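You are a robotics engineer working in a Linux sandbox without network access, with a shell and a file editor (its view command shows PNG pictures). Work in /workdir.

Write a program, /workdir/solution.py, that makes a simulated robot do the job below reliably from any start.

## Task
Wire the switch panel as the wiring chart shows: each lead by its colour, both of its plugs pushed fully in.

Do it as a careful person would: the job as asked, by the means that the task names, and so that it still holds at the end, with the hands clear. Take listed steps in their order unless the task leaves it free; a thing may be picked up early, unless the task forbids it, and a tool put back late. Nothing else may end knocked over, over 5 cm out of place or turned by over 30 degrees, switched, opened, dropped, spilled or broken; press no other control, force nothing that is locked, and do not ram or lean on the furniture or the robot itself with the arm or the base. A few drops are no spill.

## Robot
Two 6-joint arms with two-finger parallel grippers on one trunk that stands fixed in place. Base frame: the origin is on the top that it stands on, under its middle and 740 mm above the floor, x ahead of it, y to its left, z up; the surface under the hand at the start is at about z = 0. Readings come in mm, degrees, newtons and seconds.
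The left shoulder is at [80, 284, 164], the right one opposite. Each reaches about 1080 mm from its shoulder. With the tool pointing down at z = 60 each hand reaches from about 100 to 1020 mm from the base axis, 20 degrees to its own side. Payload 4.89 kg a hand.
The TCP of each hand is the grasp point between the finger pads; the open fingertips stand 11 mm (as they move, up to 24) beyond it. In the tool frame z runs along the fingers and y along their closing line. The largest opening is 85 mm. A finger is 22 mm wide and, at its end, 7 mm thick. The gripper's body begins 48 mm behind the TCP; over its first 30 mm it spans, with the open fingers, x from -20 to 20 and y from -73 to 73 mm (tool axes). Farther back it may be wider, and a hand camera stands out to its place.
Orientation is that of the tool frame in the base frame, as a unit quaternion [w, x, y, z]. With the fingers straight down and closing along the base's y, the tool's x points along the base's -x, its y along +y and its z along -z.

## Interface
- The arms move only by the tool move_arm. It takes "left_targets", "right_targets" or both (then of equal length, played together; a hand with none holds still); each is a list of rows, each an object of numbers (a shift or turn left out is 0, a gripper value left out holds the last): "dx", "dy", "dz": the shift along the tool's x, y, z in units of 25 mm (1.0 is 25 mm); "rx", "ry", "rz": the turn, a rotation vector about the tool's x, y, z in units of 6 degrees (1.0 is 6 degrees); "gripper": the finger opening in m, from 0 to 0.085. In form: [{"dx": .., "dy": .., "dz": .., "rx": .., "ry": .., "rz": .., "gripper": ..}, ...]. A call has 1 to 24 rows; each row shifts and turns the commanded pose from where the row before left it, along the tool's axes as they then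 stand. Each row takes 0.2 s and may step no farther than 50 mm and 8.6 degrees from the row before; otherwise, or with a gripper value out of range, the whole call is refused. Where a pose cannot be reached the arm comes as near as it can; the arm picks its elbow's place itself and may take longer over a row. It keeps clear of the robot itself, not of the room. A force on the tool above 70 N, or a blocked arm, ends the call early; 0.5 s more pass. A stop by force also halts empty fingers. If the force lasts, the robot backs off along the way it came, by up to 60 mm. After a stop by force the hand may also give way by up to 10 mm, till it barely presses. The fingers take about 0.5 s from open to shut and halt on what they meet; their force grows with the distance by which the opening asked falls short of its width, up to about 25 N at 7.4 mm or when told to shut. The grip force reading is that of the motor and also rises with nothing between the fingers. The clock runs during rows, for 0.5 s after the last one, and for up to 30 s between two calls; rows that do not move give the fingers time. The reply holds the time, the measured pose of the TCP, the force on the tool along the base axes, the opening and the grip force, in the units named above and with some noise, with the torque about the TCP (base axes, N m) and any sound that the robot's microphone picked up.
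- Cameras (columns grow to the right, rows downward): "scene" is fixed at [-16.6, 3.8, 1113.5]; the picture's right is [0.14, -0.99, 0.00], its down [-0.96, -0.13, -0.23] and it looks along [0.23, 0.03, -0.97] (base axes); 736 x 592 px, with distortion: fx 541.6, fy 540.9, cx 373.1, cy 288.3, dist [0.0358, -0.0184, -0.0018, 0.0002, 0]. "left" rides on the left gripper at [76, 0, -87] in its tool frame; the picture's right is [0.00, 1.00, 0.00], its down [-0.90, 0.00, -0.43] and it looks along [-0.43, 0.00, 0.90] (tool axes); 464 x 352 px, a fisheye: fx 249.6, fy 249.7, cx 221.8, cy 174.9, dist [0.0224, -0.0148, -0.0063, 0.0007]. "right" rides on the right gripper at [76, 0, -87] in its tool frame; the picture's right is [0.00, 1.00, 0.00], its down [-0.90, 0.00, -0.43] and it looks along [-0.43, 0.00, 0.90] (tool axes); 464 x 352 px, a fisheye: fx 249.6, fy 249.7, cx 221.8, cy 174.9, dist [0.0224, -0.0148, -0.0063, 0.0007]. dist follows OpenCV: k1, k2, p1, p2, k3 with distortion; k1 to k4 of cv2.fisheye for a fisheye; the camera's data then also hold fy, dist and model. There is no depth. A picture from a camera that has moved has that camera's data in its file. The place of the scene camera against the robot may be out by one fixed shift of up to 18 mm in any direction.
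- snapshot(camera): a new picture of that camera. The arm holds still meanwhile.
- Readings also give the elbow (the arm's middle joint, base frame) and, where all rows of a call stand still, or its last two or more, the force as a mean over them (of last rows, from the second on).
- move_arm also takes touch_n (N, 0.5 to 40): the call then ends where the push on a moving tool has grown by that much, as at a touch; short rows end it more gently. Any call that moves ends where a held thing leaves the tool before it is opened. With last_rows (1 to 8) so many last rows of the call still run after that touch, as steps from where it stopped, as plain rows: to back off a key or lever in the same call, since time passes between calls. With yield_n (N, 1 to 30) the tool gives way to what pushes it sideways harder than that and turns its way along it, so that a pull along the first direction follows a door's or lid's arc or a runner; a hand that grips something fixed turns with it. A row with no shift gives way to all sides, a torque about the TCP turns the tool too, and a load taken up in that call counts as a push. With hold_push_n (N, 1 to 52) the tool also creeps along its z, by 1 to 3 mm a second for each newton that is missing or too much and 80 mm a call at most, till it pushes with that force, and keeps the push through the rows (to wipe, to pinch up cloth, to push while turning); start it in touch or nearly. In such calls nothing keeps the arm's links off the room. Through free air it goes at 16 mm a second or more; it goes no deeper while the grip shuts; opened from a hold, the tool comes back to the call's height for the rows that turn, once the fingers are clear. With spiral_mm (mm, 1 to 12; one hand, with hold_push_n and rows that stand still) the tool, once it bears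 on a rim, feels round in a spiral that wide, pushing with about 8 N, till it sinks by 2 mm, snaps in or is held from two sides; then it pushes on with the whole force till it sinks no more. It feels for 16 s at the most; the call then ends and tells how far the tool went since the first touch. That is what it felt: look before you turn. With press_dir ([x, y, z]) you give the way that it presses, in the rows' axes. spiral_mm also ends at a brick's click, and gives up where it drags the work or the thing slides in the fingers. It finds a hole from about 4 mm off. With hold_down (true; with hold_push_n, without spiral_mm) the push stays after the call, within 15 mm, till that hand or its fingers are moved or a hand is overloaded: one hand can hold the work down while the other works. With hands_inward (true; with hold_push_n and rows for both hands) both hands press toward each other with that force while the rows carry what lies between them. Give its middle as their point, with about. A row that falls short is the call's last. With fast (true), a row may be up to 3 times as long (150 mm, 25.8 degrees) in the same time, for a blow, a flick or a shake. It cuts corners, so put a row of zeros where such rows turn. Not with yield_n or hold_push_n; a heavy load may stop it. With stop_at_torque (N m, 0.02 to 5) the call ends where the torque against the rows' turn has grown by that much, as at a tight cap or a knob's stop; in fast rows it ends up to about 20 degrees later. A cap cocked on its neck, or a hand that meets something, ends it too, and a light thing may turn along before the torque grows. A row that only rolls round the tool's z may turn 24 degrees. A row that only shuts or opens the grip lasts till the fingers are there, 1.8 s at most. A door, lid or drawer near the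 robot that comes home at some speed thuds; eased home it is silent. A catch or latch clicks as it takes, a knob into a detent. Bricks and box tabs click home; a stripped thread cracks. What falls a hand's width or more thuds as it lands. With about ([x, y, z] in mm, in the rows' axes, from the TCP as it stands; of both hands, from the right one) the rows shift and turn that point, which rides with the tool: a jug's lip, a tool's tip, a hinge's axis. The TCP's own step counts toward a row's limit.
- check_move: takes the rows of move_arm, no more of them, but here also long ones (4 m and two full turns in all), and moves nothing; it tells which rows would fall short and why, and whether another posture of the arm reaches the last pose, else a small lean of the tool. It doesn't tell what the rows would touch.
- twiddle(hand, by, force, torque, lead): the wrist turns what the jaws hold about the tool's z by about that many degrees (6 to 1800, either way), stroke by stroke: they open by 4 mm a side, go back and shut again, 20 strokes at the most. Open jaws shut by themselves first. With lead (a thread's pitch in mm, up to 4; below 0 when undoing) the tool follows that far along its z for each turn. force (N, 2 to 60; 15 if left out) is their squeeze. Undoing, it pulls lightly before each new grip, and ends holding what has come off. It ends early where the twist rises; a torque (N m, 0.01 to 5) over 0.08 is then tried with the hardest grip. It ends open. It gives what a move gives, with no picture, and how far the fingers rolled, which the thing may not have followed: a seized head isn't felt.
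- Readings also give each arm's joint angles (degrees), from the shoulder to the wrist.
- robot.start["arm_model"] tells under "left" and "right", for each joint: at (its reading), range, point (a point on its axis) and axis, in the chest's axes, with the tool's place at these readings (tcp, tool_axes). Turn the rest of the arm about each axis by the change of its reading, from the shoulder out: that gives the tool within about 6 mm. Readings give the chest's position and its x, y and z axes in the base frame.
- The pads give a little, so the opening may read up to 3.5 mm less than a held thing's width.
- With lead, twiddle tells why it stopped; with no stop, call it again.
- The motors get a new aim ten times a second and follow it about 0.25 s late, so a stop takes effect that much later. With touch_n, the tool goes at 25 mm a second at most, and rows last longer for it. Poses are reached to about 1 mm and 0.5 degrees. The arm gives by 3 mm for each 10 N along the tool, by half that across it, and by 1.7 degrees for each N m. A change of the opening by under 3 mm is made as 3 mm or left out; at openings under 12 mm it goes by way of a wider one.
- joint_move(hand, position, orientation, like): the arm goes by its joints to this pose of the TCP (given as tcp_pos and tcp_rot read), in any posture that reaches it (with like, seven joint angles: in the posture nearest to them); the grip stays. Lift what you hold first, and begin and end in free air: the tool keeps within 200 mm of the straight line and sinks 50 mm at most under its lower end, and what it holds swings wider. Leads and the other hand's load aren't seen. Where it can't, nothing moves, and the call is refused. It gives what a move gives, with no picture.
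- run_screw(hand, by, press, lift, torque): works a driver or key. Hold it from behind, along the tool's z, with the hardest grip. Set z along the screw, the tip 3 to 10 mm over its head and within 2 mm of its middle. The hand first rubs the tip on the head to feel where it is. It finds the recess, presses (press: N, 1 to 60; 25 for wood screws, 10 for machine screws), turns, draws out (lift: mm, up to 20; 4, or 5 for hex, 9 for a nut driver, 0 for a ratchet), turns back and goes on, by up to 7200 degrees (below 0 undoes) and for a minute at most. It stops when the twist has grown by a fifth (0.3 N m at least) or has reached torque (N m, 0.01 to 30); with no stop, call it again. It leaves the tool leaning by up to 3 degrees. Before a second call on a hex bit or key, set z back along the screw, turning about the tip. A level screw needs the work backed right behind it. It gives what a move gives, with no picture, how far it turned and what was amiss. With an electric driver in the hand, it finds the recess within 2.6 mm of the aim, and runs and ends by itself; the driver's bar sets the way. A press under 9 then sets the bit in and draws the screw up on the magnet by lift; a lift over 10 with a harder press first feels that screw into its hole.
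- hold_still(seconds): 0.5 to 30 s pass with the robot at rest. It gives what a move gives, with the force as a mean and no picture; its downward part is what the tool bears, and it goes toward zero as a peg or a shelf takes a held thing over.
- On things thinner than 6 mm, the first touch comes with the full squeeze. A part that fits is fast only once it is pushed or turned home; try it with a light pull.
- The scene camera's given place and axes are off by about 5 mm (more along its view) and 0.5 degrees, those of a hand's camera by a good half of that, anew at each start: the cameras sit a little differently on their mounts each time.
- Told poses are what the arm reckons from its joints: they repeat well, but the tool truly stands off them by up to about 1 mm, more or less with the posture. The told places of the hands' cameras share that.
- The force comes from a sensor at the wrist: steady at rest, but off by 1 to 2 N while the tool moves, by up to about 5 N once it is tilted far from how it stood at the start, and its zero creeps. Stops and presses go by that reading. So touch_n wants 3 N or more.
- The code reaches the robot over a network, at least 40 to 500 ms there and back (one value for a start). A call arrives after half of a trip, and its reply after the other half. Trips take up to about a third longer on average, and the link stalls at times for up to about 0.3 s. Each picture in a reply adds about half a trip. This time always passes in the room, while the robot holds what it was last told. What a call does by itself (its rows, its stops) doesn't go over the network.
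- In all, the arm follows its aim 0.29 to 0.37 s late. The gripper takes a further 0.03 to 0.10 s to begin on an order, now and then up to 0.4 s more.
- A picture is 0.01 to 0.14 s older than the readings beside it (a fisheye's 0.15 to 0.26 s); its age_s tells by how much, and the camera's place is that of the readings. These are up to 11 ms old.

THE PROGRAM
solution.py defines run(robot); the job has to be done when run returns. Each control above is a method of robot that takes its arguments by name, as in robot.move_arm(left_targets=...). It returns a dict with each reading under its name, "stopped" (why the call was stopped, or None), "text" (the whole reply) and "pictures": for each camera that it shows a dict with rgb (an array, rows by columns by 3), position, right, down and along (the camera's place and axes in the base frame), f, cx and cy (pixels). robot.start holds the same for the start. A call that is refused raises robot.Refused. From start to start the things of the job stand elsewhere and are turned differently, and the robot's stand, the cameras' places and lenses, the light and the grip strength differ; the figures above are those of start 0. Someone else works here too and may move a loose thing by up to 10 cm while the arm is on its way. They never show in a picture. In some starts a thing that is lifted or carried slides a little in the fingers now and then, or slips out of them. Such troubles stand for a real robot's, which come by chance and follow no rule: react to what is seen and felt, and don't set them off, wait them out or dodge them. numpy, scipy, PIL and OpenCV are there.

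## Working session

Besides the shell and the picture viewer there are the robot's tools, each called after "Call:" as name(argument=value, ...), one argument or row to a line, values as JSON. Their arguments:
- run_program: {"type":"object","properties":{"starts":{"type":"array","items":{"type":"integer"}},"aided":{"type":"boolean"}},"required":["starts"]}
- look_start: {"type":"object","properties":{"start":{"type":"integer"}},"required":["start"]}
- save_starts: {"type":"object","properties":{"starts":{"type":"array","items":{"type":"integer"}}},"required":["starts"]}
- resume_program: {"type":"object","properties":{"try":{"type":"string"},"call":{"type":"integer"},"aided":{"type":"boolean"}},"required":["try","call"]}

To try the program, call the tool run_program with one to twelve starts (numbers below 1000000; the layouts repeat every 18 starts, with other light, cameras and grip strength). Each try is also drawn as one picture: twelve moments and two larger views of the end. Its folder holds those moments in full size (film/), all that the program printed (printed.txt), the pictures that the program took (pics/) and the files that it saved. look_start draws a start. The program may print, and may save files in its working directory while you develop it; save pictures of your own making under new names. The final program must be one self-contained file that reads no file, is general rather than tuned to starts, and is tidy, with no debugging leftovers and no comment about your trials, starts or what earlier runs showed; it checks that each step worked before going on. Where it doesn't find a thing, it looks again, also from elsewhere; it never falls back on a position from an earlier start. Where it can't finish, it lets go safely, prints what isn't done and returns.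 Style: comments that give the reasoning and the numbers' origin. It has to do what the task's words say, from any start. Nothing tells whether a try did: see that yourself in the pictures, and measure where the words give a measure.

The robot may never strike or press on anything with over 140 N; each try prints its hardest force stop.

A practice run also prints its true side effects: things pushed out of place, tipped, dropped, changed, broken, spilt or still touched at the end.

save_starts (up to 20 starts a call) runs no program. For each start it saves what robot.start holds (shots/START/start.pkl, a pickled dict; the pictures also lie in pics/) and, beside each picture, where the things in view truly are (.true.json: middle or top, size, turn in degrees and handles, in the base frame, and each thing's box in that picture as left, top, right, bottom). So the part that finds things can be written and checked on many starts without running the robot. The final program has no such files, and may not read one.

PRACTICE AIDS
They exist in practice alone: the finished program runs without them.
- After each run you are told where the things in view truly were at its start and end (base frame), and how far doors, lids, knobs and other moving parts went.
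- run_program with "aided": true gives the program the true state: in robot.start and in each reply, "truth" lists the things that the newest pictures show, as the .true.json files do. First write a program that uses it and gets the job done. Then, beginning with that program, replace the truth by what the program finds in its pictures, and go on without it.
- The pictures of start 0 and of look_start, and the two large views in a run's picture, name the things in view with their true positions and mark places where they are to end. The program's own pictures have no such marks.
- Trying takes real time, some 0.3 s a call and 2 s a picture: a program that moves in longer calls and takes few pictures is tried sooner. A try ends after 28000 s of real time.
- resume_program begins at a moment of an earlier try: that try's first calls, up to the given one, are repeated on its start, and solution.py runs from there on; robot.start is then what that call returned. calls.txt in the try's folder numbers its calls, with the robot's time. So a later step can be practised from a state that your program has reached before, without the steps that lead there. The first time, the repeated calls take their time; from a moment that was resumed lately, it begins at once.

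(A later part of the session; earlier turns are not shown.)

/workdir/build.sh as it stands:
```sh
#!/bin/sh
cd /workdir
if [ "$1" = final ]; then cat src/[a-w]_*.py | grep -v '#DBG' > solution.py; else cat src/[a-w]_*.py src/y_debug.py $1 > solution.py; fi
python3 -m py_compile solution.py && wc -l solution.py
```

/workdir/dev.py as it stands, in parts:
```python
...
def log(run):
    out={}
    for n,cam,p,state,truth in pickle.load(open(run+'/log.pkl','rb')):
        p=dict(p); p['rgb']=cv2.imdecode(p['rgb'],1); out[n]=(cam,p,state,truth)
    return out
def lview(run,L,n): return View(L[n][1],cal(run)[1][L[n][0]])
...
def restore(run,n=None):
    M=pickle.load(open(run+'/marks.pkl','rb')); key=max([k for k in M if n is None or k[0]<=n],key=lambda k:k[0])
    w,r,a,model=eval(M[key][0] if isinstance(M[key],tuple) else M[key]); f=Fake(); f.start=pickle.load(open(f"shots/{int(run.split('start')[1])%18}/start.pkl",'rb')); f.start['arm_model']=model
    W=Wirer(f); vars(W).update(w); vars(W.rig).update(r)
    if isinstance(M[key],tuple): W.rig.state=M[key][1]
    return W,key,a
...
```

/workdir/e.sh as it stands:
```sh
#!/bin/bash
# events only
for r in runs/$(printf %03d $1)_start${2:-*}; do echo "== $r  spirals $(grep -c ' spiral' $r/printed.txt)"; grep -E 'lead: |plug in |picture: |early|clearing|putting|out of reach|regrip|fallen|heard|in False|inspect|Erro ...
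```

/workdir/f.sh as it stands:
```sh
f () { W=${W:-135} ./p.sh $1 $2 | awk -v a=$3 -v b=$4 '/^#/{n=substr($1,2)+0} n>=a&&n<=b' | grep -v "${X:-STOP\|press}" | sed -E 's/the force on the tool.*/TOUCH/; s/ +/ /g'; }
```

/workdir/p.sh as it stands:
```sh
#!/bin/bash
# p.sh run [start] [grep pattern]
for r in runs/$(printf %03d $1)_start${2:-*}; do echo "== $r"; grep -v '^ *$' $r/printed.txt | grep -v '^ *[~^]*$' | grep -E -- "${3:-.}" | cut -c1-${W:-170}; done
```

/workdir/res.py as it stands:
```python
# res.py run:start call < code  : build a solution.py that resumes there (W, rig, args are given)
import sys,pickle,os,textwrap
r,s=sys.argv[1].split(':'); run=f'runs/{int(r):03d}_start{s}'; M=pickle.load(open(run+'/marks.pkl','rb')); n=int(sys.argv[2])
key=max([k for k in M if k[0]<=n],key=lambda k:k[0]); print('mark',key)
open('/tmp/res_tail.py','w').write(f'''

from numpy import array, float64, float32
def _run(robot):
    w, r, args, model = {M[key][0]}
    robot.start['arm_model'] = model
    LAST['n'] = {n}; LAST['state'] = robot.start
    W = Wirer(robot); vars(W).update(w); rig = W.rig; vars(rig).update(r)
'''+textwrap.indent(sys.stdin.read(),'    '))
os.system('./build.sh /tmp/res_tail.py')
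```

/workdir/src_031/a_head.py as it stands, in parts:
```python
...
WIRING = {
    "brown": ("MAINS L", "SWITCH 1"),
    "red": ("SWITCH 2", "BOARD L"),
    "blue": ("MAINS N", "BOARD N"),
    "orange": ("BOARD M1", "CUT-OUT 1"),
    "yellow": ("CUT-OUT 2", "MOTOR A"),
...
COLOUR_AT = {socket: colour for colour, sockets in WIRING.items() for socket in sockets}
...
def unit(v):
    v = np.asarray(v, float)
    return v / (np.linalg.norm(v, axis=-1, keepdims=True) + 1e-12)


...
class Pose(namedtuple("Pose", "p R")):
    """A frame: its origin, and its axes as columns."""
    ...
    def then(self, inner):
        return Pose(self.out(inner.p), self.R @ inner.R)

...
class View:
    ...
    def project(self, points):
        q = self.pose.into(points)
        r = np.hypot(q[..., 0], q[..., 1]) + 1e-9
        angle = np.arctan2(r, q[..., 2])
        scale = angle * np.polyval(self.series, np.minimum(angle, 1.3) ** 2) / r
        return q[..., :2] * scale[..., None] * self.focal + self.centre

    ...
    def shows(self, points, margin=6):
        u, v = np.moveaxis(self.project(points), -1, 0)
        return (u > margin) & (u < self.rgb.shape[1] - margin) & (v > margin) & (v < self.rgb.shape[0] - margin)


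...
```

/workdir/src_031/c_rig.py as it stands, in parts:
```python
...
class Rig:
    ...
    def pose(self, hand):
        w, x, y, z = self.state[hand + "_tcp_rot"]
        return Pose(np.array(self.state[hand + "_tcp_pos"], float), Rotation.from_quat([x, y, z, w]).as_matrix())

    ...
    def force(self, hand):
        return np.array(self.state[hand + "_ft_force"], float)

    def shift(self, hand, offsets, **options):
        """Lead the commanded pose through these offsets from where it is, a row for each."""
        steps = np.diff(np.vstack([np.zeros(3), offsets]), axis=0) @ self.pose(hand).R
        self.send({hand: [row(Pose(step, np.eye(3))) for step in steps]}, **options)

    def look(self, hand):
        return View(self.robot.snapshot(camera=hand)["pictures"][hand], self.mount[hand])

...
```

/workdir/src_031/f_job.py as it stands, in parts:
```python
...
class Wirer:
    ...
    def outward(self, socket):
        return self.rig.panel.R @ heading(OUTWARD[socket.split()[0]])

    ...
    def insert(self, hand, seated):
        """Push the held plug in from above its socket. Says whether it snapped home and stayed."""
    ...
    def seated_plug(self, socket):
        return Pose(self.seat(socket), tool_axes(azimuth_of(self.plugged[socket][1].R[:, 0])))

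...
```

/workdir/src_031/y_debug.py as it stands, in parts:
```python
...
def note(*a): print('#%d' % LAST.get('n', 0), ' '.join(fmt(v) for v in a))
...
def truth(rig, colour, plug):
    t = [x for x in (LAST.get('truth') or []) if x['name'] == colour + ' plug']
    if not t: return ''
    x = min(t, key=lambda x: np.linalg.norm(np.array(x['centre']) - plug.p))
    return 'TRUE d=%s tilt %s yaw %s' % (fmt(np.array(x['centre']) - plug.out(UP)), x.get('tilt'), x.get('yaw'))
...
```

Call:
run_program(
  starts=[45,47,53,36,38,41,50,51,42,43],
  aided=false,
)

```text
start 45: the program ran to its end; ended at 1001 s after 520 calls; force stops 0; side effects: none; picture: runs/032_start45/film.png
truly, at the start (base frame, mm): brown lead middle [258.0, 299.0, 3.0]; brown plug middle [190.0, 247.0, 6.0], turned -127.0 degrees; brown plug middle [225.0, 220.0, 6.0], turned -129.0 degrees; red lead middle [233.0, -337.0, 3.0]; red plug middle [174.0, -275.0, 6.0], turned -61.0 degrees; red plug middle [212.0, -254.0, 6.0], turned -59.0 degrees; blue lead middle [308.0, 300.0, 6.0]; blue plug middle [275.0, 218.0, 6.0], turned -100.0 degrees; blue plug middle [319.0, 218.0, 6.0], turned 72.0 degrees; orange lead middle [336.0, -396.0, 3.0]; orange plug middle [283.0, -328.0, 6.0], turned -73.0 degrees; orange plug middle [324.0, -311.0, 6.0], turned -69.0 degrees; yellow lead middle [366.0, 277.0, 4.0]; yellow plug middle [381.0, 192.0, 6.0], turned -25.0 degrees; yellow plug middle [420.0, 211.0, 6.0], turned -21.0 degrees; purple lead middle [463.0, -395.0, 3.0]
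truly, at the end (base frame, mm): brown lead middle [254.0, 88.0, 74.0]; brown plug middle [263.0, 31.0, 41.0], turned -139.0 degrees; brown plug middle [303.0, 82.0, 41.0], turned 71.0 degrees; red lead middle [305.0, -53.0, 63.0]; red plug middle [263.0, -7.0, 41.0], turned -32.0 degrees; red plug middle [341.0, -11.0, 41.0], turned 178.0 degrees; blue lead middle [308.0, -5.0, 70.0]; blue plug middle [341.0, -87.0, 41.0], turned -46.0 degrees; blue plug middle [341.0, 82.0, 41.0], turned 90.0 degrees; orange lead middle [287.0, -21.0, 73.0]; orange plug middle [341.0, -49.0, 41.0], turned -175.0 degrees; orange plug middle [263.0, -67.0, 41.0], turned 7.0 degrees; yellow lead middle [272.0, -134.0, 118.0]; yellow plug middle [263.0, -105.0, 41.0], turned -19.0 degrees; yellow plug middle [313.0, -144.0, 41.0], turned 116.0 degrees; purple lead middle [371.0, -57.0, 85.0]

start 47: the program ran to its end; ended at 1736 s after 774 calls; force stops 0; side effects: none; picture: runs/032_start47/film.png
truly, at the start (base frame, mm): brown lead middle [205.0, 440.0, 3.0]; brown plug middle [232.0, 359.0, 6.0], turned -54.0 degrees; brown plug middle [269.0, 383.0, 6.0], turned -62.0 degrees; red lead middle [103.0, -249.0, 3.0]; red plug middle [107.0, -163.0, 6.0], turned -107.0 degrees; red plug middle [149.0, -177.0, 6.0], turned -105.0 degrees; blue lead middle [286.0, 359.0, 3.0]; blue plug middle [307.0, 276.0, 6.0], turned -59.0 degrees; blue plug middle [345.0, 297.0, 6.0], turned -64.0 degrees; orange lead middle [238.0, -227.0, 3.0]; orange plug middle [260.0, -144.0, 6.0], turned -125.0 degrees; orange plug middle [298.0, -166.0, 6.0], turned -121.0 degrees; yellow lead middle [476.0, 358.0, 3.0]; yellow plug middle [442.0, 279.0, 6.0], turned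 -99.0 degrees; yellow plug middle [486.0, 273.0, 6.0], turned -104.0 degrees; purple lead middle [439.0, -280.0, 3.0]
truly, at the end (base frame, mm): brown lead middle [253.0, 185.0, 76.0]; brown plug middle [263.0, 131.0, 41.0], turned -154.0 degrees; brown plug middle [303.0, 182.0, 41.0], turned 71.0 degrees; red lead middle [300.0, 102.0, 51.0]; red plug middle [341.0, 89.0, 41.0], turned -107.0 degrees; red plug middle [263.0, 93.0, 41.0], turned -76.0 degrees; blue lead middle [308.0, 98.0, 75.0]; blue plug middle [341.0, 13.0, 41.0], turned -46.0 degrees; blue plug middle [341.0, 182.0, 41.0], turned 90.0 degrees; orange lead middle [288.0, 82.0, 82.0]; orange plug middle [341.0, 51.0, 41.0], turned -174.0 degrees; orange plug middle [263.0, 33.0, 41.0], turned -9.0 degrees; yellow lead middle [307.0, 10.0, 101.0]; yellow plug middle [263.0, -5.0, 41.0], turned 161.0 degrees; yellow plug middle [313.0, -44.0, 41.0], turned -64.0 degrees; purple lead middle [369.0, 41.0, 90.0]

start 53: the program ran to its end; ended at 947 s after 498 calls; force stops 0; side effects: none; picture: runs/032_start53/film.png
truly, at the start (base frame, mm): brown lead middle [238.0, 278.0, 3.0]; brown plug middle [177.0, 221.0, 6.0], turned -128.0 degrees; brown plug middle [212.0, 195.0, 6.0], turned -132.0 degrees; red lead middle [93.0, -225.0, 3.0]; red plug middle [74.0, -141.0, 6.0], turned -92.0 degrees; red plug middle [118.0, -143.0, 6.0], turned -90.0 degrees; blue lead middle [301.0, 328.0, 3.0]; blue plug middle [271.0, 248.0, 6.0], turned -93.0 degrees; blue plug middle [314.0, 243.0, 6.0], turned -99.0 degrees; orange lead middle [302.0, -374.0, 3.0]; orange plug middle [306.0, -288.0, 6.0], turned -113.0 degrees; orange plug middle [348.0, -302.0, 6.0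], turned -110.0 degrees; yellow lead middle [405.0, 321.0, 3.0]; yellow plug middle [418.0, 236.0, 6.0], turned -67.0 degrees; yellow plug middle [458.0, 254.0, 6.0], turned -72.0 degrees; purple lead middle [407.0, -358.0, 3.0]
truly, at the end (base frame, mm): brown lead middle [253.0, 84.0, 91.0]; brown plug middle [263.0, 31.0, 41.0], turned -139.0 degrees; brown plug middle [303.0, 82.0, 41.0], turned 71.0 degrees; red lead middle [303.0, -52.0, 60.0]; red plug middle [263.0, -7.0, 41.0], turned -33.0 degrees; red plug middle [341.0, -11.0, 41.0], turned 178.0 degrees; blue lead middle [309.0, -5.0, 70.0]; blue plug middle [341.0, -87.0, 41.0], turned -45.0 degrees; blue plug middle [341.0, 82.0, 41.0], turned 90.0 degrees; orange lead middle [286.0, -21.0, 73.0]; orange plug middle [341.0, -49.0, 41.0], turned -175.0 degrees; orange plug middle [263.0, -67.0, 41.0], turned 7.0 degrees; yellow lead middle [262.0, -149.0, 101.0]; yellow plug middle [313.0, -144.0, 41.0], turned -64.0 degrees; yellow plug middle [263.0, -105.0, 41.0], turned 161.0 degrees; purple lead middle [314.0, -58.0, 83.0]

start 36: the program ran to its end; ended at 1128 s after 505 calls; force stops 0; side effects: none; picture: runs/032_start36/film.png
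truly, at the start (base frame, mm): brown lead middle [98.0, 196.0, 3.0]; brown plug middle [97.0, 110.0, 6.0], turned -73.0 degrees; brown plug middle [139.0, 121.0, 6.0], turned -81.0 degrees; red lead middle [101.0, -234.0, 3.0]; red plug middle [89.0, -149.0, 6.0], turned -97.0 degrees; red plug middle [133.0, -154.0, 6.0], turned -95.0 degrees; blue lead middle [296.0, 257.0, 5.0]; blue plug middle [286.0, 173.0, 6.0], turned -161.0 degrees; blue plug middle [330.0, 180.0, 6.0], turned 1.0 degrees; orange lead middle [266.0, -320.0, 3.0]; orange plug middle [266.0, -234.0, 6.0], turned -111.0 degrees; orange plug middle [309.0, -246.0, 6.0], turned -107.0 degrees; yellow lead middle [291.0, 326.0, 3.0]; yellow plug middle [276.0, 242.0, 6.0], turned -80.0 degrees; yellow plug middle [320.0, 245.0, 6.0], turned -137.0 degrees; purple lead middle [428.0, -370.0, 3.0]
truly, at the end (base frame, mm): brown lead middle [254.0, 86.0, 91.0]; brown plug middle [263.0, 31.0, 41.0], turned -140.0 degrees; brown plug middle [303.0, 82.0, 41.0], turned 71.0 degrees; red lead middle [304.0, -54.0, 67.0]; red plug middle [263.0, -7.0, 41.0], turned -32.0 degrees; red plug middle [341.0, -11.0, 41.0], turned 178.0 degrees; blue lead middle [305.0, -6.0, 74.0]; blue plug middle [341.0, -87.0, 41.0], turned -46.0 degrees; blue plug middle [341.0, 82.0, 41.0], turned 89.0 degrees; orange lead middle [287.0, -20.0, 79.0]; orange plug middle [341.0, -49.0, 41.0], turned -175.0 degrees; orange plug middle [263.0, -67.0, 41.0], turned 7.0 degrees; yellow lead middle [310.0, -89.0, 96.0]; yellow plug middle [263.0, -105.0, 41.0], turned 161.0 degrees; yellow plug middle [313.0, -144.0, 41.0], turned -64.0 degrees; purple lead middle [368.0, -59.0, 92.0]

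start 38: the program ran to its end; ended at 1098 s after 597 calls; force stops 0; side effects: none; picture: runs/032_start38/film.png
truly, at the start (base frame, mm): brown lead middle [95.0, 240.0, 3.0]; brown plug middle [118.0, 157.0, 6.0], turned -95.0 degrees; red lead middle [194.0, -311.0, 3.0]; red plug middle [219.0, -229.0, 6.0], turned -122.0 degrees; red plug middle [256.0, -252.0, 6.0], turned -120.0 degrees; blue lead middle [189.0, 257.0, 3.0]; blue plug middle [173.0, 173.0, 6.0], turned -84.0 degrees; blue plug middle [217.0, 176.0, 6.0], turned -89.0 degrees; orange lead middle [378.0, -345.0, 3.0]; orange plug middle [310.0, -294.0, 6.0], turned -43.0 degrees; orange plug middle [343.0, -266.0, 6.0], turned -54.0 degrees; yellow lead middle [413.0, 307.0, 3.0]; yellow plug middle [437.0, 225.0, 6.0], turned -60.0 degrees; yellow plug middle [474.0, 248.0, 6.0], turned -65.0 degrees; purple lead middle [406.0, -317.0, 4.0]; purple plug middle [398.0, -231.0, 6.0], turned -38.0 degrees
truly, at the end (base frame, mm): brown lead middle [255.0, 85.0, 95.0]; brown plug middle [263.0, 31.0, 41.0], turned -139.0 degrees; brown plug middle [303.0, 82.0, 41.0], turned 71.0 degrees; red lead middle [304.0, 31.0, 59.0]; red plug middle [341.0, -11.0, 41.0], turned 178.0 degrees; red plug middle [263.0, -7.0, 41.0], turned 14.0 degrees; blue lead middle [309.0, -5.0, 71.0]; blue plug middle [341.0, -87.0, 41.0], turned -45.0 degrees; blue plug middle [341.0, 82.0, 41.0], turned 90.0 degrees; orange lead middle [300.0, -96.0, 78.0]; orange plug middle [263.0, -67.0, 41.0], turned 6.0 degrees; orange plug middle [341.0, -49.0, 41.0], turned -172.0 degrees; yellow lead middle [307.0, -90.0, 101.0]; yellow plug middle [263.0, -105.0, 41.0], turned 162.0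 degrees; yellow plug middle [313.0, -144.0, 41.0], turned -63.0 degrees; purple lead middle [343.0, -62.0, 107.0]

start 41: the program ran to its end; ended at 1101 s after 554 calls; force stops 0; side effects: none; picture: runs/032_start41/film.png
truly, at the start (base frame, mm): brown lead middle [93.0, 109.0, 3.0]; brown plug middle [102.0, 24.0, 6.0], turned -66.0 degrees; brown plug middle [143.0, 39.0, 6.0], turned -74.0 degrees; red lead middle [224.0, -409.0, 3.0]; red plug middle [210.0, -324.0, 6.0], turned -96.0 degrees; red plug middle [254.0, -328.0, 6.0], turned -94.0 degrees; blue lead middle [248.0, 233.0, 3.0]; blue plug middle [252.0, 147.0, 6.0], turned -71.0 degrees; blue plug middle [294.0, 160.0, 6.0], turned -76.0 degrees; orange lead middle [319.0, -434.0, 3.0]; orange plug middle [291.0, -353.0, 6.0], turned -91.0 degrees; orange plug middle [335.0, -349.0, 6.0], turned -87.0 degrees; yellow lead middle [399.0, 248.0, 3.0]; yellow plug middle [384.0, 164.0, 6.0], turned -86.0 degrees; yellow plug middle [428.0, 167.0, 6.0], turned -91.0 degrees; purple lead middle [463.0, -404.0, 3.0]
truly, at the end (base frame, mm): brown lead middle [260.0, 29.0, 105.0]; brown plug middle [263.0, -19.0, 41.0], turned -154.0 degrees; brown plug middle [303.0, 32.0, 41.0], turned 71.0 degrees; red lead middle [299.0, -96.0, 56.0]; red plug middle [263.0, -57.0, 41.0], turned -2.0 degrees; red plug middle [341.0, -61.0, 41.0], turned 179.0 degrees; blue lead middle [308.0, -54.0, 70.0]; blue plug middle [341.0, -137.0, 41.0], turned -45.0 degrees; blue plug middle [341.0, 32.0, 41.0], turned 89.0 degrees; orange lead middle [288.0, -69.0, 72.0]; orange plug middle [341.0, -99.0, 41.0], turned -175.0 degrees; orange plug middle [263.0, -117.0, 41.0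], turned 7.0 degrees; yellow lead middle [265.0, -198.0, 53.0]; yellow plug middle [313.0, -194.0, 41.0], turned -63.0 degrees; yellow plug middle [263.0, -155.0, 41.0], turned 161.0 degrees; purple lead middle [369.0, -109.0, 90.0]

start 50: the program ran to its end; ended at 1211 s after 544 calls; force stops 0; side effects: none; picture: runs/032_start50/film.png
truly, at the start (base frame, mm): brown lead middle [147.0, 150.0, 3.0]; brown plug middle [80.0, 96.0, 6.0], turned -124.0 degrees; brown plug middle [116.0, 70.0, 6.0], turned -132.0 degrees; red lead middle [119.0, -267.0, 3.0]; red plug middle [110.0, -182.0, 6.0], turned -99.0 degrees; red plug middle [154.0, -189.0, 6.0], turned -97.0 degrees; blue lead middle [285.0, 302.0, 3.0]; blue plug middle [289.0, 217.0, 6.0], turned -71.0 degrees; blue plug middle [331.0, 230.0, 6.0], turned -75.0 degrees; orange lead middle [274.0, -346.0, 3.0]; orange plug middle [297.0, -263.0, 6.0], turned -126.0 degrees; orange plug middle [335.0, -286.0, 6.0], turned -122.0 degrees; yellow lead middle [396.0, 265.0, 3.0]; yellow plug middle [371.0, 183.0, 6.0], turned -93.0 degrees; yellow plug middle [415.0, 181.0, 6.0], turned -97.0 degrees; purple lead middle [518.0, -310.0, 3.0]
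truly, at the end (base frame, mm): brown lead middle [317.0, 40.0, 104.0]; brown plug middle [303.0, 82.0, 41.0], turned 71.0 degrees; brown plug middle [263.0, 31.0, 41.0], turned -139.0 degrees; red lead middle [302.0, 15.0, 49.0]; red plug middle [341.0, -11.0, 41.0], turned -91.0 degrees; red plug middle [263.0, -7.0, 41.0], turned -32.0 degrees; blue lead middle [308.0, -4.0, 77.0]; blue plug middle [341.0, -87.0, 41.0], turned -45.0 degrees; blue plug middle [341.0, 82.0, 41.0], turned 89.0 degrees; orange lead middle [287.0, -20.0, 80.0]; orange plug middle [341.0, -49.0, 41.0], turned -175.0 degrees; orange plug middle [263.0, -67.0, 41.0], turned 7.0 degrees; yellow lead middle [307.0, -89.0, 99.0]; yellow plug middle [263.0, -105.0, 41.0], turned 161.0 degrees; yellow plug middle [313.0, -144.0, 41.0], turned -64.0 degrees; purple lead middle [371.0, -57.0, 84.0]

start 51: the program ran to its end; ended at 920 s after 504 calls; force stops 0; side effects: none; picture: runs/032_start51/film.png
truly, at the start (base frame, mm): blue lead middle [252.0, 299.0, 3.0]; blue plug middle [205.0, 227.0, 6.0], turned -106.0 degrees; blue plug middle [247.0, 213.0, 6.0], turned -111.0 degrees; orange lead middle [223.0, -325.0, 3.0]; orange plug middle [211.0, -240.0, 6.0], turned -103.0 degrees; orange plug middle [255.0, -246.0, 6.0], turned -99.0 degrees; yellow lead middle [322.0, 273.0, 3.0]; yellow plug middle [340.0, 189.0, 6.0], turned -64.0 degrees; yellow plug middle [379.0, 209.0, 6.0], turned -69.0 degrees; purple lead middle [316.0, -376.0, 3.0]; purple plug middle [337.0, -292.0, 6.0], turned -124.0 degrees; purple plug middle [375.0, -313.0, 6.0], turned -121.0 degrees; wiring chart middle [512.0, -79.0, 133.0], turned -91.0 degrees
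truly, at the end (base frame, mm): brown lead middle [209.0, 48.0, 109.0]; brown plug middle [203.0, 82.0, 41.0], turned 71.0 degrees; brown plug middle [163.0, 31.0, 41.0], turned -64.0 degrees; red lead middle [197.0, -14.0, 50.0]; red plug middle [163.0, -7.0, 41.0], turned -167.0 degrees; red plug middle [241.0, -11.0, 41.0], turned -167.0 degrees; blue lead middle [208.0, -6.0, 80.0]; blue plug middle [241.0, -87.0, 41.0], turned -46.0 degrees; blue plug middle [241.0, 82.0, 41.0], turned 75.0 degrees; orange lead middle [216.0, -94.0, 78.0]; orange plug middle [163.0, -67.0, 41.0], turned 50.0 degrees; orange plug middle [241.0, -49.0, 41.0], turned 172.0 degrees; yellow lead middle [217.0, -92.0, 92.0]; yellow plug middle [163.0, -105.0, 41.0], turned 176.0 degrees; yellow plug middle [213.0, -144.0, 41.0], turned -49.0 degrees; purple lead middle [213.0, -55.0, 83.0]

start 42: the program ran to its end; ended at 995 s after 522 calls; force stops 0; side effects: none; picture: runs/032_start42/film.png
truly, at the start (base frame, mm): brown lead middle [136.0, 237.0, 3.0]; brown plug middle [170.0, 158.0, 6.0], turned -49.0 degrees; brown plug middle [205.0, 186.0, 6.0], turned -57.0 degrees; red lead middle [275.0, -351.0, 3.0]; red plug middle [214.0, -290.0, 6.0], turned -12.0 degrees; red plug middle [252.0, -268.0, 6.0], turned 76.0 degrees; blue lead middle [281.0, 334.0, 3.0]; blue plug middle [258.0, 252.0, 6.0], turned -89.0 degrees; blue plug middle [302.0, 251.0, 6.0], turned -94.0 degrees; orange lead middle [291.0, -354.0, 5.0]; orange plug middle [300.0, -269.0, 6.0], turned -111.0 degrees; orange plug middle [341.0, -285.0, 6.0], turned -3.0 degrees; yellow lead middle [396.0, 325.0, 3.0]; yellow plug middle [402.0, 240.0, 6.0], turned -72.0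 degrees; yellow plug middle [444.0, 254.0, 6.0], turned -77.0 degrees; purple lead middle [548.0, -307.0, 3.0]
truly, at the end (base frame, mm): brown lead middle [319.0, 37.0, 96.0]; brown plug middle [303.0, 82.0, 41.0], turned 71.0 degrees; brown plug middle [263.0, 31.0, 41.0], turned -139.0 degrees; red lead middle [299.0, -52.0, 64.0]; red plug middle [263.0, -7.0, 41.0], turned -32.0 degrees; red plug middle [341.0, -11.0, 41.0], turned 179.0 degrees; blue lead middle [309.0, -4.0, 72.0]; blue plug middle [341.0, -87.0, 41.0], turned -45.0 degrees; blue plug middle [341.0, 82.0, 41.0], turned 90.0 degrees; orange lead middle [294.0, -26.0, 66.0]; orange plug middle [341.0, -49.0, 41.0], turned 96.0 degrees; orange plug middle [263.0, -67.0, 41.0], turned -174.0 degrees; yellow lead middle [262.0, -148.0, 103.0]; yellow plug middle [313.0, -144.0, 41.0], turned -64.0 degrees; yellow plug middle [263.0, -105.0, 41.0], turned 161.0 degrees; purple lead middle [369.0, -59.0, 90.0]

start 43: the program ran to its end; ended at 1003 s after 529 calls; force stops 0; side effects: none; picture: runs/032_start43/film.png
truly, at the start (base frame, mm): brown lead middle [152.0, 275.0, 3.0]; brown plug middle [122.0, 194.0, 6.0], turned -92.0 degrees; brown plug middle [166.0, 191.0, 6.0], turned -100.0 degrees; red lead middle [167.0, -258.0, 3.0]; red plug middle [154.0, -173.0, 6.0], turned -97.0 degrees; red plug middle [198.0, -178.0, 6.0], turned -95.0 degrees; blue lead middle [261.0, 280.0, 3.0]; blue plug middle [219.0, 206.0, 6.0], turned -103.0 degrees; blue plug middle [261.0, 194.0, 6.0], turned -108.0 degrees; orange lead middle [290.0, -386.0, 3.0]; orange plug middle [307.0, -302.0, 6.0], turned -122.0 degrees; orange plug middle [347.0, -322.0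, 6.0], turned -118.0 degrees; yellow lead middle [419.0, 288.0, 3.0]; yellow plug middle [374.0, 216.0, 6.0], turned -108.0 degrees; yellow plug middle [416.0, 203.0, 6.0], turned -113.0 degrees; purple lead middle [457.0, -367.0, 3.0]
truly, at the end (base frame, mm): brown lead middle [310.0, 30.0, 77.0]; brown plug middle [303.0, 82.0, 41.0], turned -19.0 degrees; brown plug middle [263.0, 31.0, 41.0], turned -139.0 degrees; red lead middle [311.0, 29.0, 62.0]; red plug middle [341.0, -11.0, 41.0], turned 178.0 degrees; red plug middle [263.0, -7.0, 41.0], turned -31.0 degrees; blue lead middle [308.0, -4.0, 78.0]; blue plug middle [341.0, -87.0, 41.0], turned -45.0 degrees; blue plug middle [341.0, 82.0, 41.0], turned 90.0 degrees; orange lead middle [289.0, -19.0, 77.0]; orange plug middle [341.0, -49.0, 41.0], turned -175.0 degrees; orange plug middle [263.0, -67.0, 41.0], turned 7.0 degrees; yellow lead middle [309.0, -89.0, 98.0]; yellow plug middle [263.0, -105.0, 41.0], turned 161.0 degrees; yellow plug middle [313.0, -144.0, 41.0], turned -64.0 degrees; purple lead middle [314.0, -58.0, 85.0]
```

```bash
cd /workdir && ./e.sh 32; ls runs/032_start45 runs/032_start45/film
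```

```text
== runs/032_start36  spirals 2
#504 inspect (2.25 1.00 0.00 2.75 2.50 -0.25 1.25 3.50 2.25 3.00 2.25 4.00)
All six leads are wired.
== runs/032_start38  spirals 3
3 purple lead: the plug was not caught by its faces
#596 inspect (4.00 1.25 1.50 3.00 2.00 2.00 1.50 3.25 2.25 3.00 2.00 3.75)
All six leads are wired.
== runs/032_start41  spirals 3
red lead: row 16 (left hand): the held thing left the tool
yellow lead: row 12 (left hand): the held thing left the tool
#553 inspect (3.00 2.25 2.50 2.50 2.75 2.50 3.00 2.75 2.25 2.50 2.25 3.75)
All six leads are wired.
== runs/032_start42  spirals 1
orange lead: the plug was not caught by its faces
#521 inspect (2.00 2.75 1.50 1.50 3.25 1.75 3.50 2.75 2.50 1.50 1.50 3.50)
All six leads are wired.
== runs/032_start43  spirals 0
orange lead: row 15 (right hand): the held thing left the tool
#528 inspect (2.50 0.75 0.50 2.75 2.75 1.50 0.75 3.25 3.00 2.25 2.50 3.50)
All six leads are wired.
== runs/032_start45  spirals 3
#332 in False 
#519 inspect (2.50 -0.50 -0.25 3.00 3.75 -0.50 0.25 2.75 3.75 3.25 2.75 3.00)
All six leads are wired.
== runs/032_start47  spirals 6
#97 in False 
#113 in False 
#129 in False 
red lead: the plug did not go into BOARD L
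#131 heard: pop
3 red lead: the plug was not caught by its faces
#224 fallen [415.7 -214.4 10.9] [0.83 -0.39 -0.39] [0.01 0.03 0.03] 
#239 fallen [231.3 116.5 22.9] [-0.06 0.98 -0.21] [0.47 0.46 0.46] 
blue lead: row 11 (left hand): the held thing left the tool
#577 in False 
#773 inspect (1.25 3.25 2.75 2.00 3.00 3.00 1.25 3.00 0.25 2.50 0.25 4.00)
All six leads are wired.
== runs/032_start50  spirals 3
blue lead: row 6 (left hand): the held thing left the tool
#334 in False 
#511 in False 
#543 inspect (2.75 -0.75 -1.00 2.75 3.75 -0.50 -0.50 3.75 3.75 3.75 2.00 3.50)
All six leads are wired.
== runs/032_start51  spirals 0
#503 inspect (2.75 3.00 2.25 1.50 4.00 2.00 1.75 2.75 3.50 1.50 3.00 2.00)
All six leads are wired.
== runs/032_start53  spirals 1
#497 inspect (2.75 0.25 0.25 2.50 2.75 -0.75 0.50 3.00 3.25 2.50 1.75 2.75)
All six leads are wired.
runs/032_start45:
cal.pkl
calls.txt
film
film.png
log.pkl
marks.pkl
pics
printed.txt
solution.py

runs/032_start45/film:
00_0s.png
01_47s.png
02_83s.png
03_123s.png
04_176s.png
05_249s.png
06_321s.png
07_446s.png
08_619s.png
09_768s.png
10_899s.png
11_1001s.png
```

```bash
cd /workdir && . ./f.sh; X='STOP' f 32 47 40 260 | cut -c1-130
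```

```text
#44 catch left ([-7.5 5.0 -5.0] [-0.07 -0.08 -0.99])
#44 fit [-6.4 4.7 -1.6] [-0.03 -0.04 -1.00] 15.16 [0.13 0.06 0.07] 
#47 fit [-6.3 4.7 -1.5] [-0.03 -0.05 -1.00] 13.97 [0.14 0.06 0.06 0.05] 
#49 fit [-6.3 4.6 -1.7] [-0.03 -0.06 -1.00] 15.36 [0.14 0.06 0.07 0.06 0.07] 
#52 width 12.00 [4.1 -0.5 20.0] 
#52 hand_over (71.57)
#65 catch right ([15.0 12.5 -5.0] [0.20 -0.05 -0.98])
#65 fit [14.8 11.7 -2.0] [0.21 -0.09 -0.97] 40.84 [0.06 0.07 0.04] 
#68 fit [14.7 12.1 -2.3] [0.21 -0.09 -0.97] 34.78 [0.07 0.05 0.03 0.08] 
#70 fit [14.7 12.3 -2.4] [0.21 -0.08 -0.98] 33.52 [0.07 0.05 0.03 0.08 0.12] 
#73 width 12.00 [4.9 -0.2 19.7] 
#73 carry 24.50 (SWITCH 2 BOARD L) (178.39 -1.61) 30 35.26
#79 plug_in left SWITCH 2 178.39 
#81 start [0.5 -0.6 9.0] [-0.2 1.3 4.2]
#82 press [0.1 -0.3 1.3] [-1.8 3.4 19.8] (snap)
#83 press [0.1 -0.2 1.3] [-4.9 3.1 23.2] (snap)
#86 in True 
#87 plug_in right BOARD L -1.61 
#89 start [-0.1 0.1 15.7] [-5.4 -3.5 26.6]
#90 spiral [-3.8 -0.6 9.6] [0.2 0.2 2.3]
#91 press [-3.2 -0.6 9.2] [-4.1 -3.4 20.4] ()
#92 press [-3.1 -0.6 9.1] [-4.7 -3.8 23.1] ()
#93 press [-3.1 -0.5 8.9] [-1.4 -5.8 25.0] ()
#94 press [-3.0 -0.4 8.8] [-1.5 -6.2 25.0] ()
#97 in False 
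#103 plug_in right BOARD L -1.61 
#105 start [0.9 -0.4 15.7] [-4.6 -2.5 26.1]
#106 spiral [-3.4 -0.6 9.3] [0.3 0.2 1.5]
#107 press [-2.8 -0.6 8.6] [-3.9 -3.3 19.2] ()
#108 press [-2.7 -0.6 8.3] [-4.7 -3.7 22.0] ()
#109 press [-2.6 -0.6 8.1] [-2.3 -3.2 24.1] ()
#110 press [-2.5 -0.6 7.7] [-2.9 -3.5 27.1] ()
#113 in False 
#119 plug_in right BOARD L -1.61 
#121 start [-0.1 -0.4 15.6] [-4.6 -2.8 23.4]
#122 spiral [-3.4 -0.4 9.3] [-0.2 -0.1 1.6]
#123 press [-2.9 -0.2 8.7] [-4.5 -3.3 20.4] ()
#124 press [-2.8 -0.2 8.4] [-2.2 -2.8 22.3] ()
#125 press [-2.5 -0.2 7.9] [-2.8 -3.0 25.4] ()
#126 press [-2.4 -0.1 7.6] [-2.5 -3.2 25.5] ()
#129 in False 
red lead: the plug did not go into BOARD L
#131 heard: pop
#132 hand_over (41.42)
#145 catch right ([12.5 12.5 10.0] [0.58 0.10 -0.81])
#145 fit [13.2 13.1 9.4] [0.57 0.23 -0.79] 65.46 [0.08 0.08 0.07] 
#148 fit [13.2 13.3 9.4] [0.57 0.24 -0.79] 66.94 [0.07 0.08 0.07 0.09] 
#150 fit [13.0 14.4 9.1] [0.60 0.14 -0.79] 76.99 [0.11 0.14 0.08 0.15 0.30] 
red lead: the plug was not caught by its faces
#153 station (59.13 [440.0 -220.3 140.0])
#163 pick red ((30.78 right [313.6 -289.5 6.0] 0 (0 0 0) 66.00)) ((0.93 0.00) (0.96 0.01))
#169 width 16.80
#170 station (47.83 [440.0 -255.3 140.0])
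#182 catch left ([-30.0 -10.0 22.5] [-0.52 0.27 -0.81])
#182 fit [-28.7 -11.1 24.2] [-0.53 0.18 -0.83] 21.50 [0.11 0.10 0.08] 
#185 fit [-28.8 -11.4 24.3] [-0.53 0.18 -0.83] 24.33 [0.11 0.09 0.09 0.06] 
#187 fit [-28.8 -11.4 24.3] [-0.53 0.19 -0.83] 25.30 [0.11 0.09 0.10 0.06 0.43] 
red lead: the plug was not caught by its faces
#190 station (49.93 [440.0 -255.3 140.0])
#199 catch left ([-22.5 -25.0 22.5] [-0.57 -0.14 -0.81])
#199 fit [-21.2 -22.8 24.3] [-0.56 -0.15 -0.81] 64.72 [0.15 0.04 0.07] 
#202 fit [-21.1 -23.2 24.2] [-0.57 -0.13 -0.81] 63.35 [0.15 0.05 0.06 0.04] 
#204 fit [-21.2 -23.0 24.3] [-0.57 -0.11 -0.81] 68.99 [0.15 0.07 0.07 0.05 0.88] 
red lead: the plug was not caught by its faces
#207 station (60.48 [440.0 -185.3 140.0])
#224 fallen [415.7 -214.4 10.9] [0.83 -0.39 -0.39] [0.01 0.03 0.03] 
#232 search (red 0.95/0.16/0.00 0.74/0.28/0.33 ora 0.90/0.12/0.06 0.88/0.16/0.05 blu 0.97/0.03/0.00 0.96/0.14/0.00 pur 0.96/0.09/0
#239 fallen [231.3 116.5 22.9] [-0.06 0.98 -0.21] [0.47 0.46 0.46] 
#246 pick red ((34.32 right [330.9 -205.0 6.0] 0 (0 0 0) 66.00)) ((0.94 0.00) (0.85 0.03) (0.95 0.00) (0.74 0.33))
#252 width 12.00
#253 station (56.04 [440.0 -185.3 140.0])
```

```bash
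cd /workdir && cat mm.py mont.py; cat > purple.py <<'EOF'
# close views of the two purple plugs from the inspection pictures
from dev import *
tiles=[]
for run in sorted(glob.glob('runs/%03d_start*'%int(sys.argv[1]))):
    L=log(run); W,k,a=restore(run)
    for s in WIRING['purple']:
        seat=W.seated_plug(s); best=None
        for n in [n for n in sorted(L) if n>k[0]]:
            v=lview(run,L,n); q=unit((v.pose.p-seat.p)*(1,1,0))@W.outward(s)
            if v.shows(seat.p,30) and (best is None or q>best[0]): best=(q,v)
        v=best[1]; u=v.project(seat.p); c=cv2.getRectSubPix(v.rgb,(80,64),tuple(map(float,u)))
        c=cv2.resize(c,None,fx=3,fy=3,interpolation=cv2.INTER_CUBIC)[:,:,::-1].copy()
        cv2.putText(c,run.split('start')[1]+' '+s,(3,14),0,.5,(0,255,255),1); tiles.append(c)
while len(tiles)%4: tiles.append(tiles[0]*0)
cv2.imwrite('v/a.png',np.vstack([np.hstack(tiles[i:i+4]) for i in range(0,len(tiles),4)]))
EOF
python3 purple.py 32
```

```text
# mm.py cols scale run:start:call,call.. ... [c=x0,y0,x1,y1]
from dev import *
cols=int(sys.argv[1]); sc=float(sys.argv[2]); ims=[]; crop=[0,0,999,999]
for a in sys.argv[3:]:
    if a.startswith('c='): crop=[int(v) for v in a[2:].split(',')]
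for a in sys.argv[3:]:
    if a.startswith('c='): continue
    r,s,ns=a.split(':'); L=log(f'runs/{int(r):03d}_start{s}')
    for n in ns.split(','):
        n=min(k for k in L if k>=int(n)); im=L[n][1]['rgb'][crop[1]:crop[3],crop[0]:crop[2],::-1].copy(); cv2.putText(im,f'{s}:{n}{L[n][0][0]}',(3,14),0,0.5,(0,255,0),1); ims.append(im)
montage(ims,'v/a.png',cols,sc)
import sys,cv2,numpy as np,glob,os
def montage(files,out,cols=3,s=1.0,crop=None):
    ims=[]
    for f in files:
        im=cv2.imread(f) if isinstance(f,str) else f
        if crop and im.shape[0]==352: im=im[crop[1]:crop[3],crop[0]:crop[2]]
        if ims: im=cv2.resize(im,ims[0].shape[1::-1],interpolation=cv2.INTER_CUBIC)
        else:
            k=s*(352/592 if im.shape[0]==592 else 1); im=cv2.resize(im,None,fx=k,fy=k,interpolation=cv2.INTER_CUBIC if k>=1 else cv2.INTER_AREA)
        if isinstance(f,str): cv2.putText(im,os.path.basename(f)[:-4],(3,14),0,0.5,(0,255,0),1)
        ims.append(im)
    while len(ims)%cols: ims.append(np.zeros_like(ims[0]))
    cv2.imwrite(out,np.vstack([np.hstack(ims[i:i+cols]) for i in range(0,len(ims),cols)]))
if __name__=='__main__':
    run=glob.glob(f'runs/{sys.argv[1]}*')[0]; cols=int(sys.argv[2]); s=float(sys.argv[3])
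    allf=sorted(glob.glob(run+'/pics/*.png'),key=lambda f:int(os.path.basename(f).split('_')[0]))
    fs=[];crop=None
    for a in sys.argv[4:]:
        if a.startswith('c='): crop=[int(v) for v in a[2:].split(',')]; continue
        lo,hi=(a.split('-')+[a])[:2]
        fs+=[f for f in allf if int(lo)<=int(os.path.basename(f).split('_')[0])<=int(hi)]
    montage(fs,'v/a.png',cols,s,crop)
```

View /workdir/v/a.png

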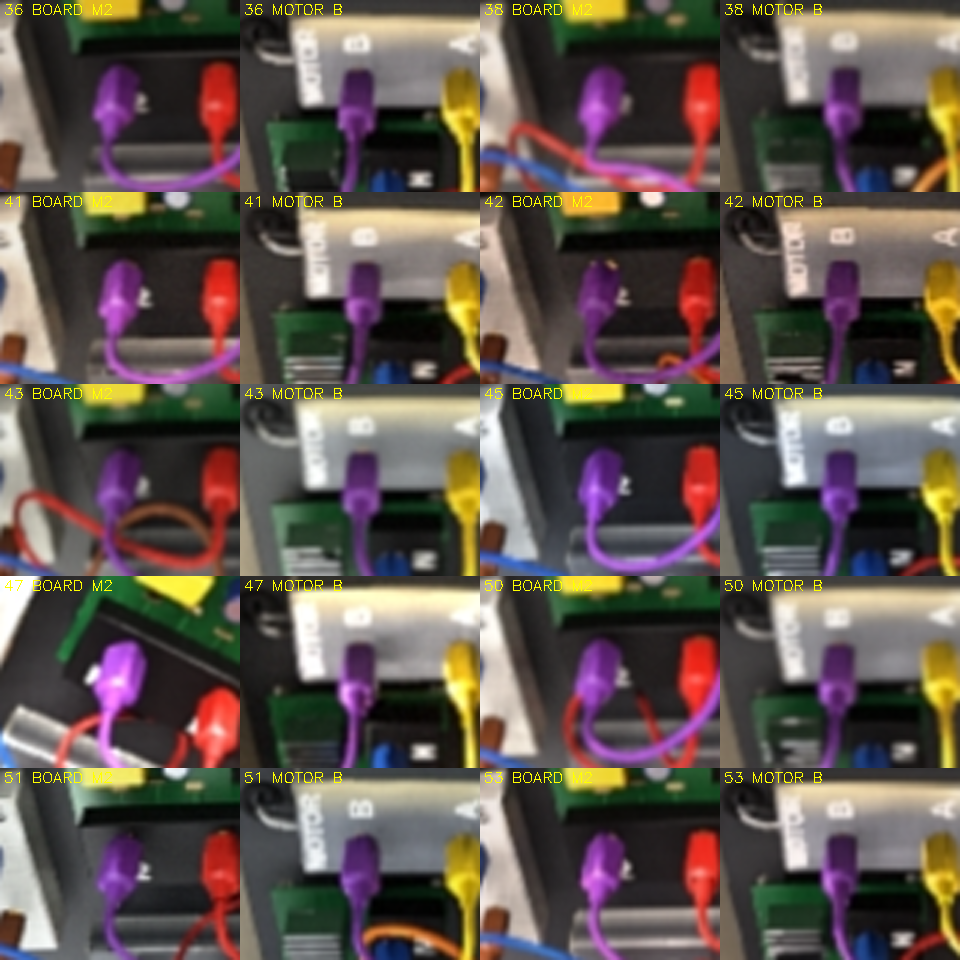

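```bash
cd /workdir && python3 mm.py 4 2 32:47:73,87,97,103,113,119,129,150 c=130,130,330,330 && . ./f.sh; for a in "45 315 350" "47 560 595" "50 317 352" "50 494 528"; do echo "== $a"; X='STOP' f 32 $a | grep -E 'plug_in|start|spiral|press| in ' | cut -c1-100; done; grep -A6 'plug_in.*BOARD M2' runs/032_start42/printed.txt | cut -c1-100
```

```text
== 45 315 350
#316 start [-0.2 0.4 8.6] [-2.3 0.9 3.6]
#317 press [-0.0 0.2 1.6] [-4.9 1.8 19.3] (snap)
#318 press [-0.0 0.2 1.6] [-6.1 5.6 22.8] (snap)
#321 in True 
#322 plug_in right MOTOR B -88.23 
#324 start [-0.1 0.2 14.3] [-2.9 0.1 22.2]
#325 spiral [-1.3 -1.2 7.2] [0.7 0.0 1.2]
#326 press [-1.0 -1.6 5.9] [-4.9 -0.3 19.8] ()
#327 press [-1.0 -1.7 5.3] [-5.6 -0.3 22.8] ()
#328 press [-0.9 -1.6 5.0] [-6.4 -4.0 25.4] ()
#329 press [-0.8 -1.8 4.5] [-6.9 -3.9 25.2] ()
#332 in False 
#338 plug_in right MOTOR B -88.23 
#340 start [0.7 -0.5 14.5] [-5.3 -0.7 22.1]
#341 spiral [-2.5 -1.9 6.2] [0.3 0.2 1.3]
#342 press [-2.2 -2.3 4.9] [-3.9 -0.4 19.1] ()
#343 press [-2.1 -2.3 4.4] [-5.0 -0.4 23.3] ()
#344 press [-2.2 -2.5 0.8] [-4.9 -0.9 22.2] (snap)
#345 press [-2.1 -2.6 0.7] [-5.7 -0.6 26.3] (snap)
#348 in True 
== 47 560 595
#560 press [1.0 -0.3 5.6] [0.3 3.3 18.3] ()
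#561 press [0.8 -0.4 4.8] [-0.5 3.7 21.1] ()
#562 press [0.55 -0.39 0.79] [-1.1 5.2 22.9] (snap)
#563 press [0.55 -0.39 0.79] [-1.2 5.0 23.1] (snap)
#566 in True 
#567 plug_in right MOTOR A -64.12 
#569 start [0.5 -0.0 14.3] [-4.8 -4.3 21.1]
#570 spiral [-2.3 1.0 6.9] [0.30 -0.70 0.80]
#571 press [-2.0 0.6 6.0] [-3.6 -5.8 20.8] ()
#572 press [-1.8 0.6 5.5] [-4.6 -6.0 24.0] ()
#573 press [-1.4 0.5 4.9] [-4.2 -5.9 23.7] ()
#574 press [-1.6 0.5 4.3] [-5.1 -6.0 26.7] ()
#577 in False 
#583 plug_in right MOTOR A -64.12 
#585 start [0.0 -0.4 14.2] [-4.7 -1.5 21.5]
#586 spiral [-2.1 0.8 5.7] [1.00 -0.20 0.60]
#587 press [-1.4 0.6 3.5] [-4.1 -1.5 22.1] ()
#588 press [-1.2 0.5 2.5] [-3.8 -1.8 21.1] ()
#589 press [-1.2 0.6 0.7] [-3.0 -4.9 22.2] (snap)
#590 press [-0.99 0.48 0.31] [-3.6 -4.8 25.1] (snap)
#593 in True 
== 50 317 352
#318 start [0.1 -0.2 9.7] [-3.0 0.8 7.5]
#319 press [0.5 -0.0 4.4] [-6.3 2.1 19.0] (snap)
#320 press [0.6 0.1 4.4] [-7.3 2.8 21.8] (snap)
#323 in True 
#324 plug_in right MOTOR B -88.28 
#326 start [0.1 -0.6 13.4] [-5.4 0.5 22.8]
#327 spiral [-1.2 2.7 6.2] [0.6 -0.3 2.1]
#328 press [-1.1 2.3 5.2] [-4.6 0.1 20.9] ()
#329 press [-0.9 2.0 4.5] [-4.2 0.2 20.4] ()
#330 press [-0.8 2.0 3.7] [-5.0 -3.5 23.3] ()
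#331 press [-0.8 2.0 2.4] [-8.7 -3.9 24.6] ()
#334 in False 
#340 plug_in right MOTOR B -88.28 
#342 start [-0.0 -0.5 13.5] [-4.7 0.7 18.7]
#343 spiral [-1.8 1.1 4.5] [1.0 0.5 1.4]
#344 press [-1.9 1.1 2.8] [-3.6 0.0 20.0] ()
#345 press [-1.5 1.0 1.4] [-3.3 0.0 19.8] ()
#346 press [-1.5 1.0 0.9] [-3.4 -0.1 19.9] ()
#347 press [-1.3 0.8 -0.5] [-3.6 -3.5 24.1] (snap)
#350 in True 
== 50 494 528
#494 start [-0.5 0.4 10.1] [-0.2 1.1 7.4]
#495 press [-0.7 0.5 5.6] [0.1 2.4 16.5] ()
#496 press [-1.0 0.6 3.5] [-3.6 3.8 20.0] (snap)
#497 press [-1.1 0.6 3.5] [-4.1 4.6 21.8] (snap)
#500 in True 
#501 plug_in right MOTOR A -63.93 
#503 start [0.8 -1.3 13.6] [-5.8 -0.4 21.3]
#504 spiral [-2.2 2.1 6.0] [0.60 -0.30 0.70]
#505 press [-1.8 1.7 4.7] [-6.1 0.5 21.1] ()
#506 press [-1.7 1.6 4.3] [-6.2 0.4 21.3] ()
#507 press [-1.5 1.7 3.4] [-7.1 -3.6 24.8] ()
#508 press [-1.4 1.7 2.7] [-7.1 -3.5 24.5] ()
#511 in False 
#517 plug_in right MOTOR A -63.93 
#519 start [-0.5 1.1 9.1] [-1.1 3.3 7.1]
#520 press [-0.06 1.00 -0.07] [-4.5 3.5 17.8] (snap)
#521 press [-0.06 1.00 -0.17] [-1.5 3.2 16.9] (snap)
#524 in True 
#333 plug_in left BOARD M2 46.78 
#335     start [0.4 -0.0 8.6] [-1.3 -0.2 4.7]
#336     press [0.72 0.38 0.74] [-5.9 1.4 19.1] (snap)
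#337     press [0.82 0.48 0.64] [-5.5 1.4 19.1] (snap)
#340   in True 
#341 plug_in right MOTOR B -88.22 
#343     start [0.1 1.7 9.5] [1.4 6.0 8.5]
```

View /workdir/v/a.png

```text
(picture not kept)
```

```bash
cd /workdir && cat > jam.txt <<'EOF'
hand, socket, seated = args; colour = COLOUR_AT[socket]; W.aim = seated.p
T = lambda: truth(rig, colour, Pose(W.seat(socket), np.diag([1, -1, -1])))
rig.look(hand); note('before', truth(rig, colour, rig.pose(hand).then(W.held[hand])))
press = Wirer.press_home
def spy(self, hand, idle):
    rig.look(hand); note('started', T())
    along = unit(seated.R[:, 2] * (1, 1, 0)); off = (seated.p - rig.pose(hand).p) @ along
    for i in range(5):
        rig.shift(hand, np.outer((0.5, 1, 1, 1), along * off / 4), hold_push_n=8, press_dir=[float(v) for v in -seated.R[2]])
        rig.look(hand); note('  step', rig.pose(hand).p - seated.p, rig.force(hand) - idle, rig.state[hand + '_wrist_torque'], T())
    press(self, hand, idle)
Wirer.press_home = spy
note(W.insert(hand, seated)); rig.look(hand); note(T())
EOF
python3 res.py 32:47 86 < jam.txt
```

```text
1636 solution.py
mark (86, 'plug_in')
```

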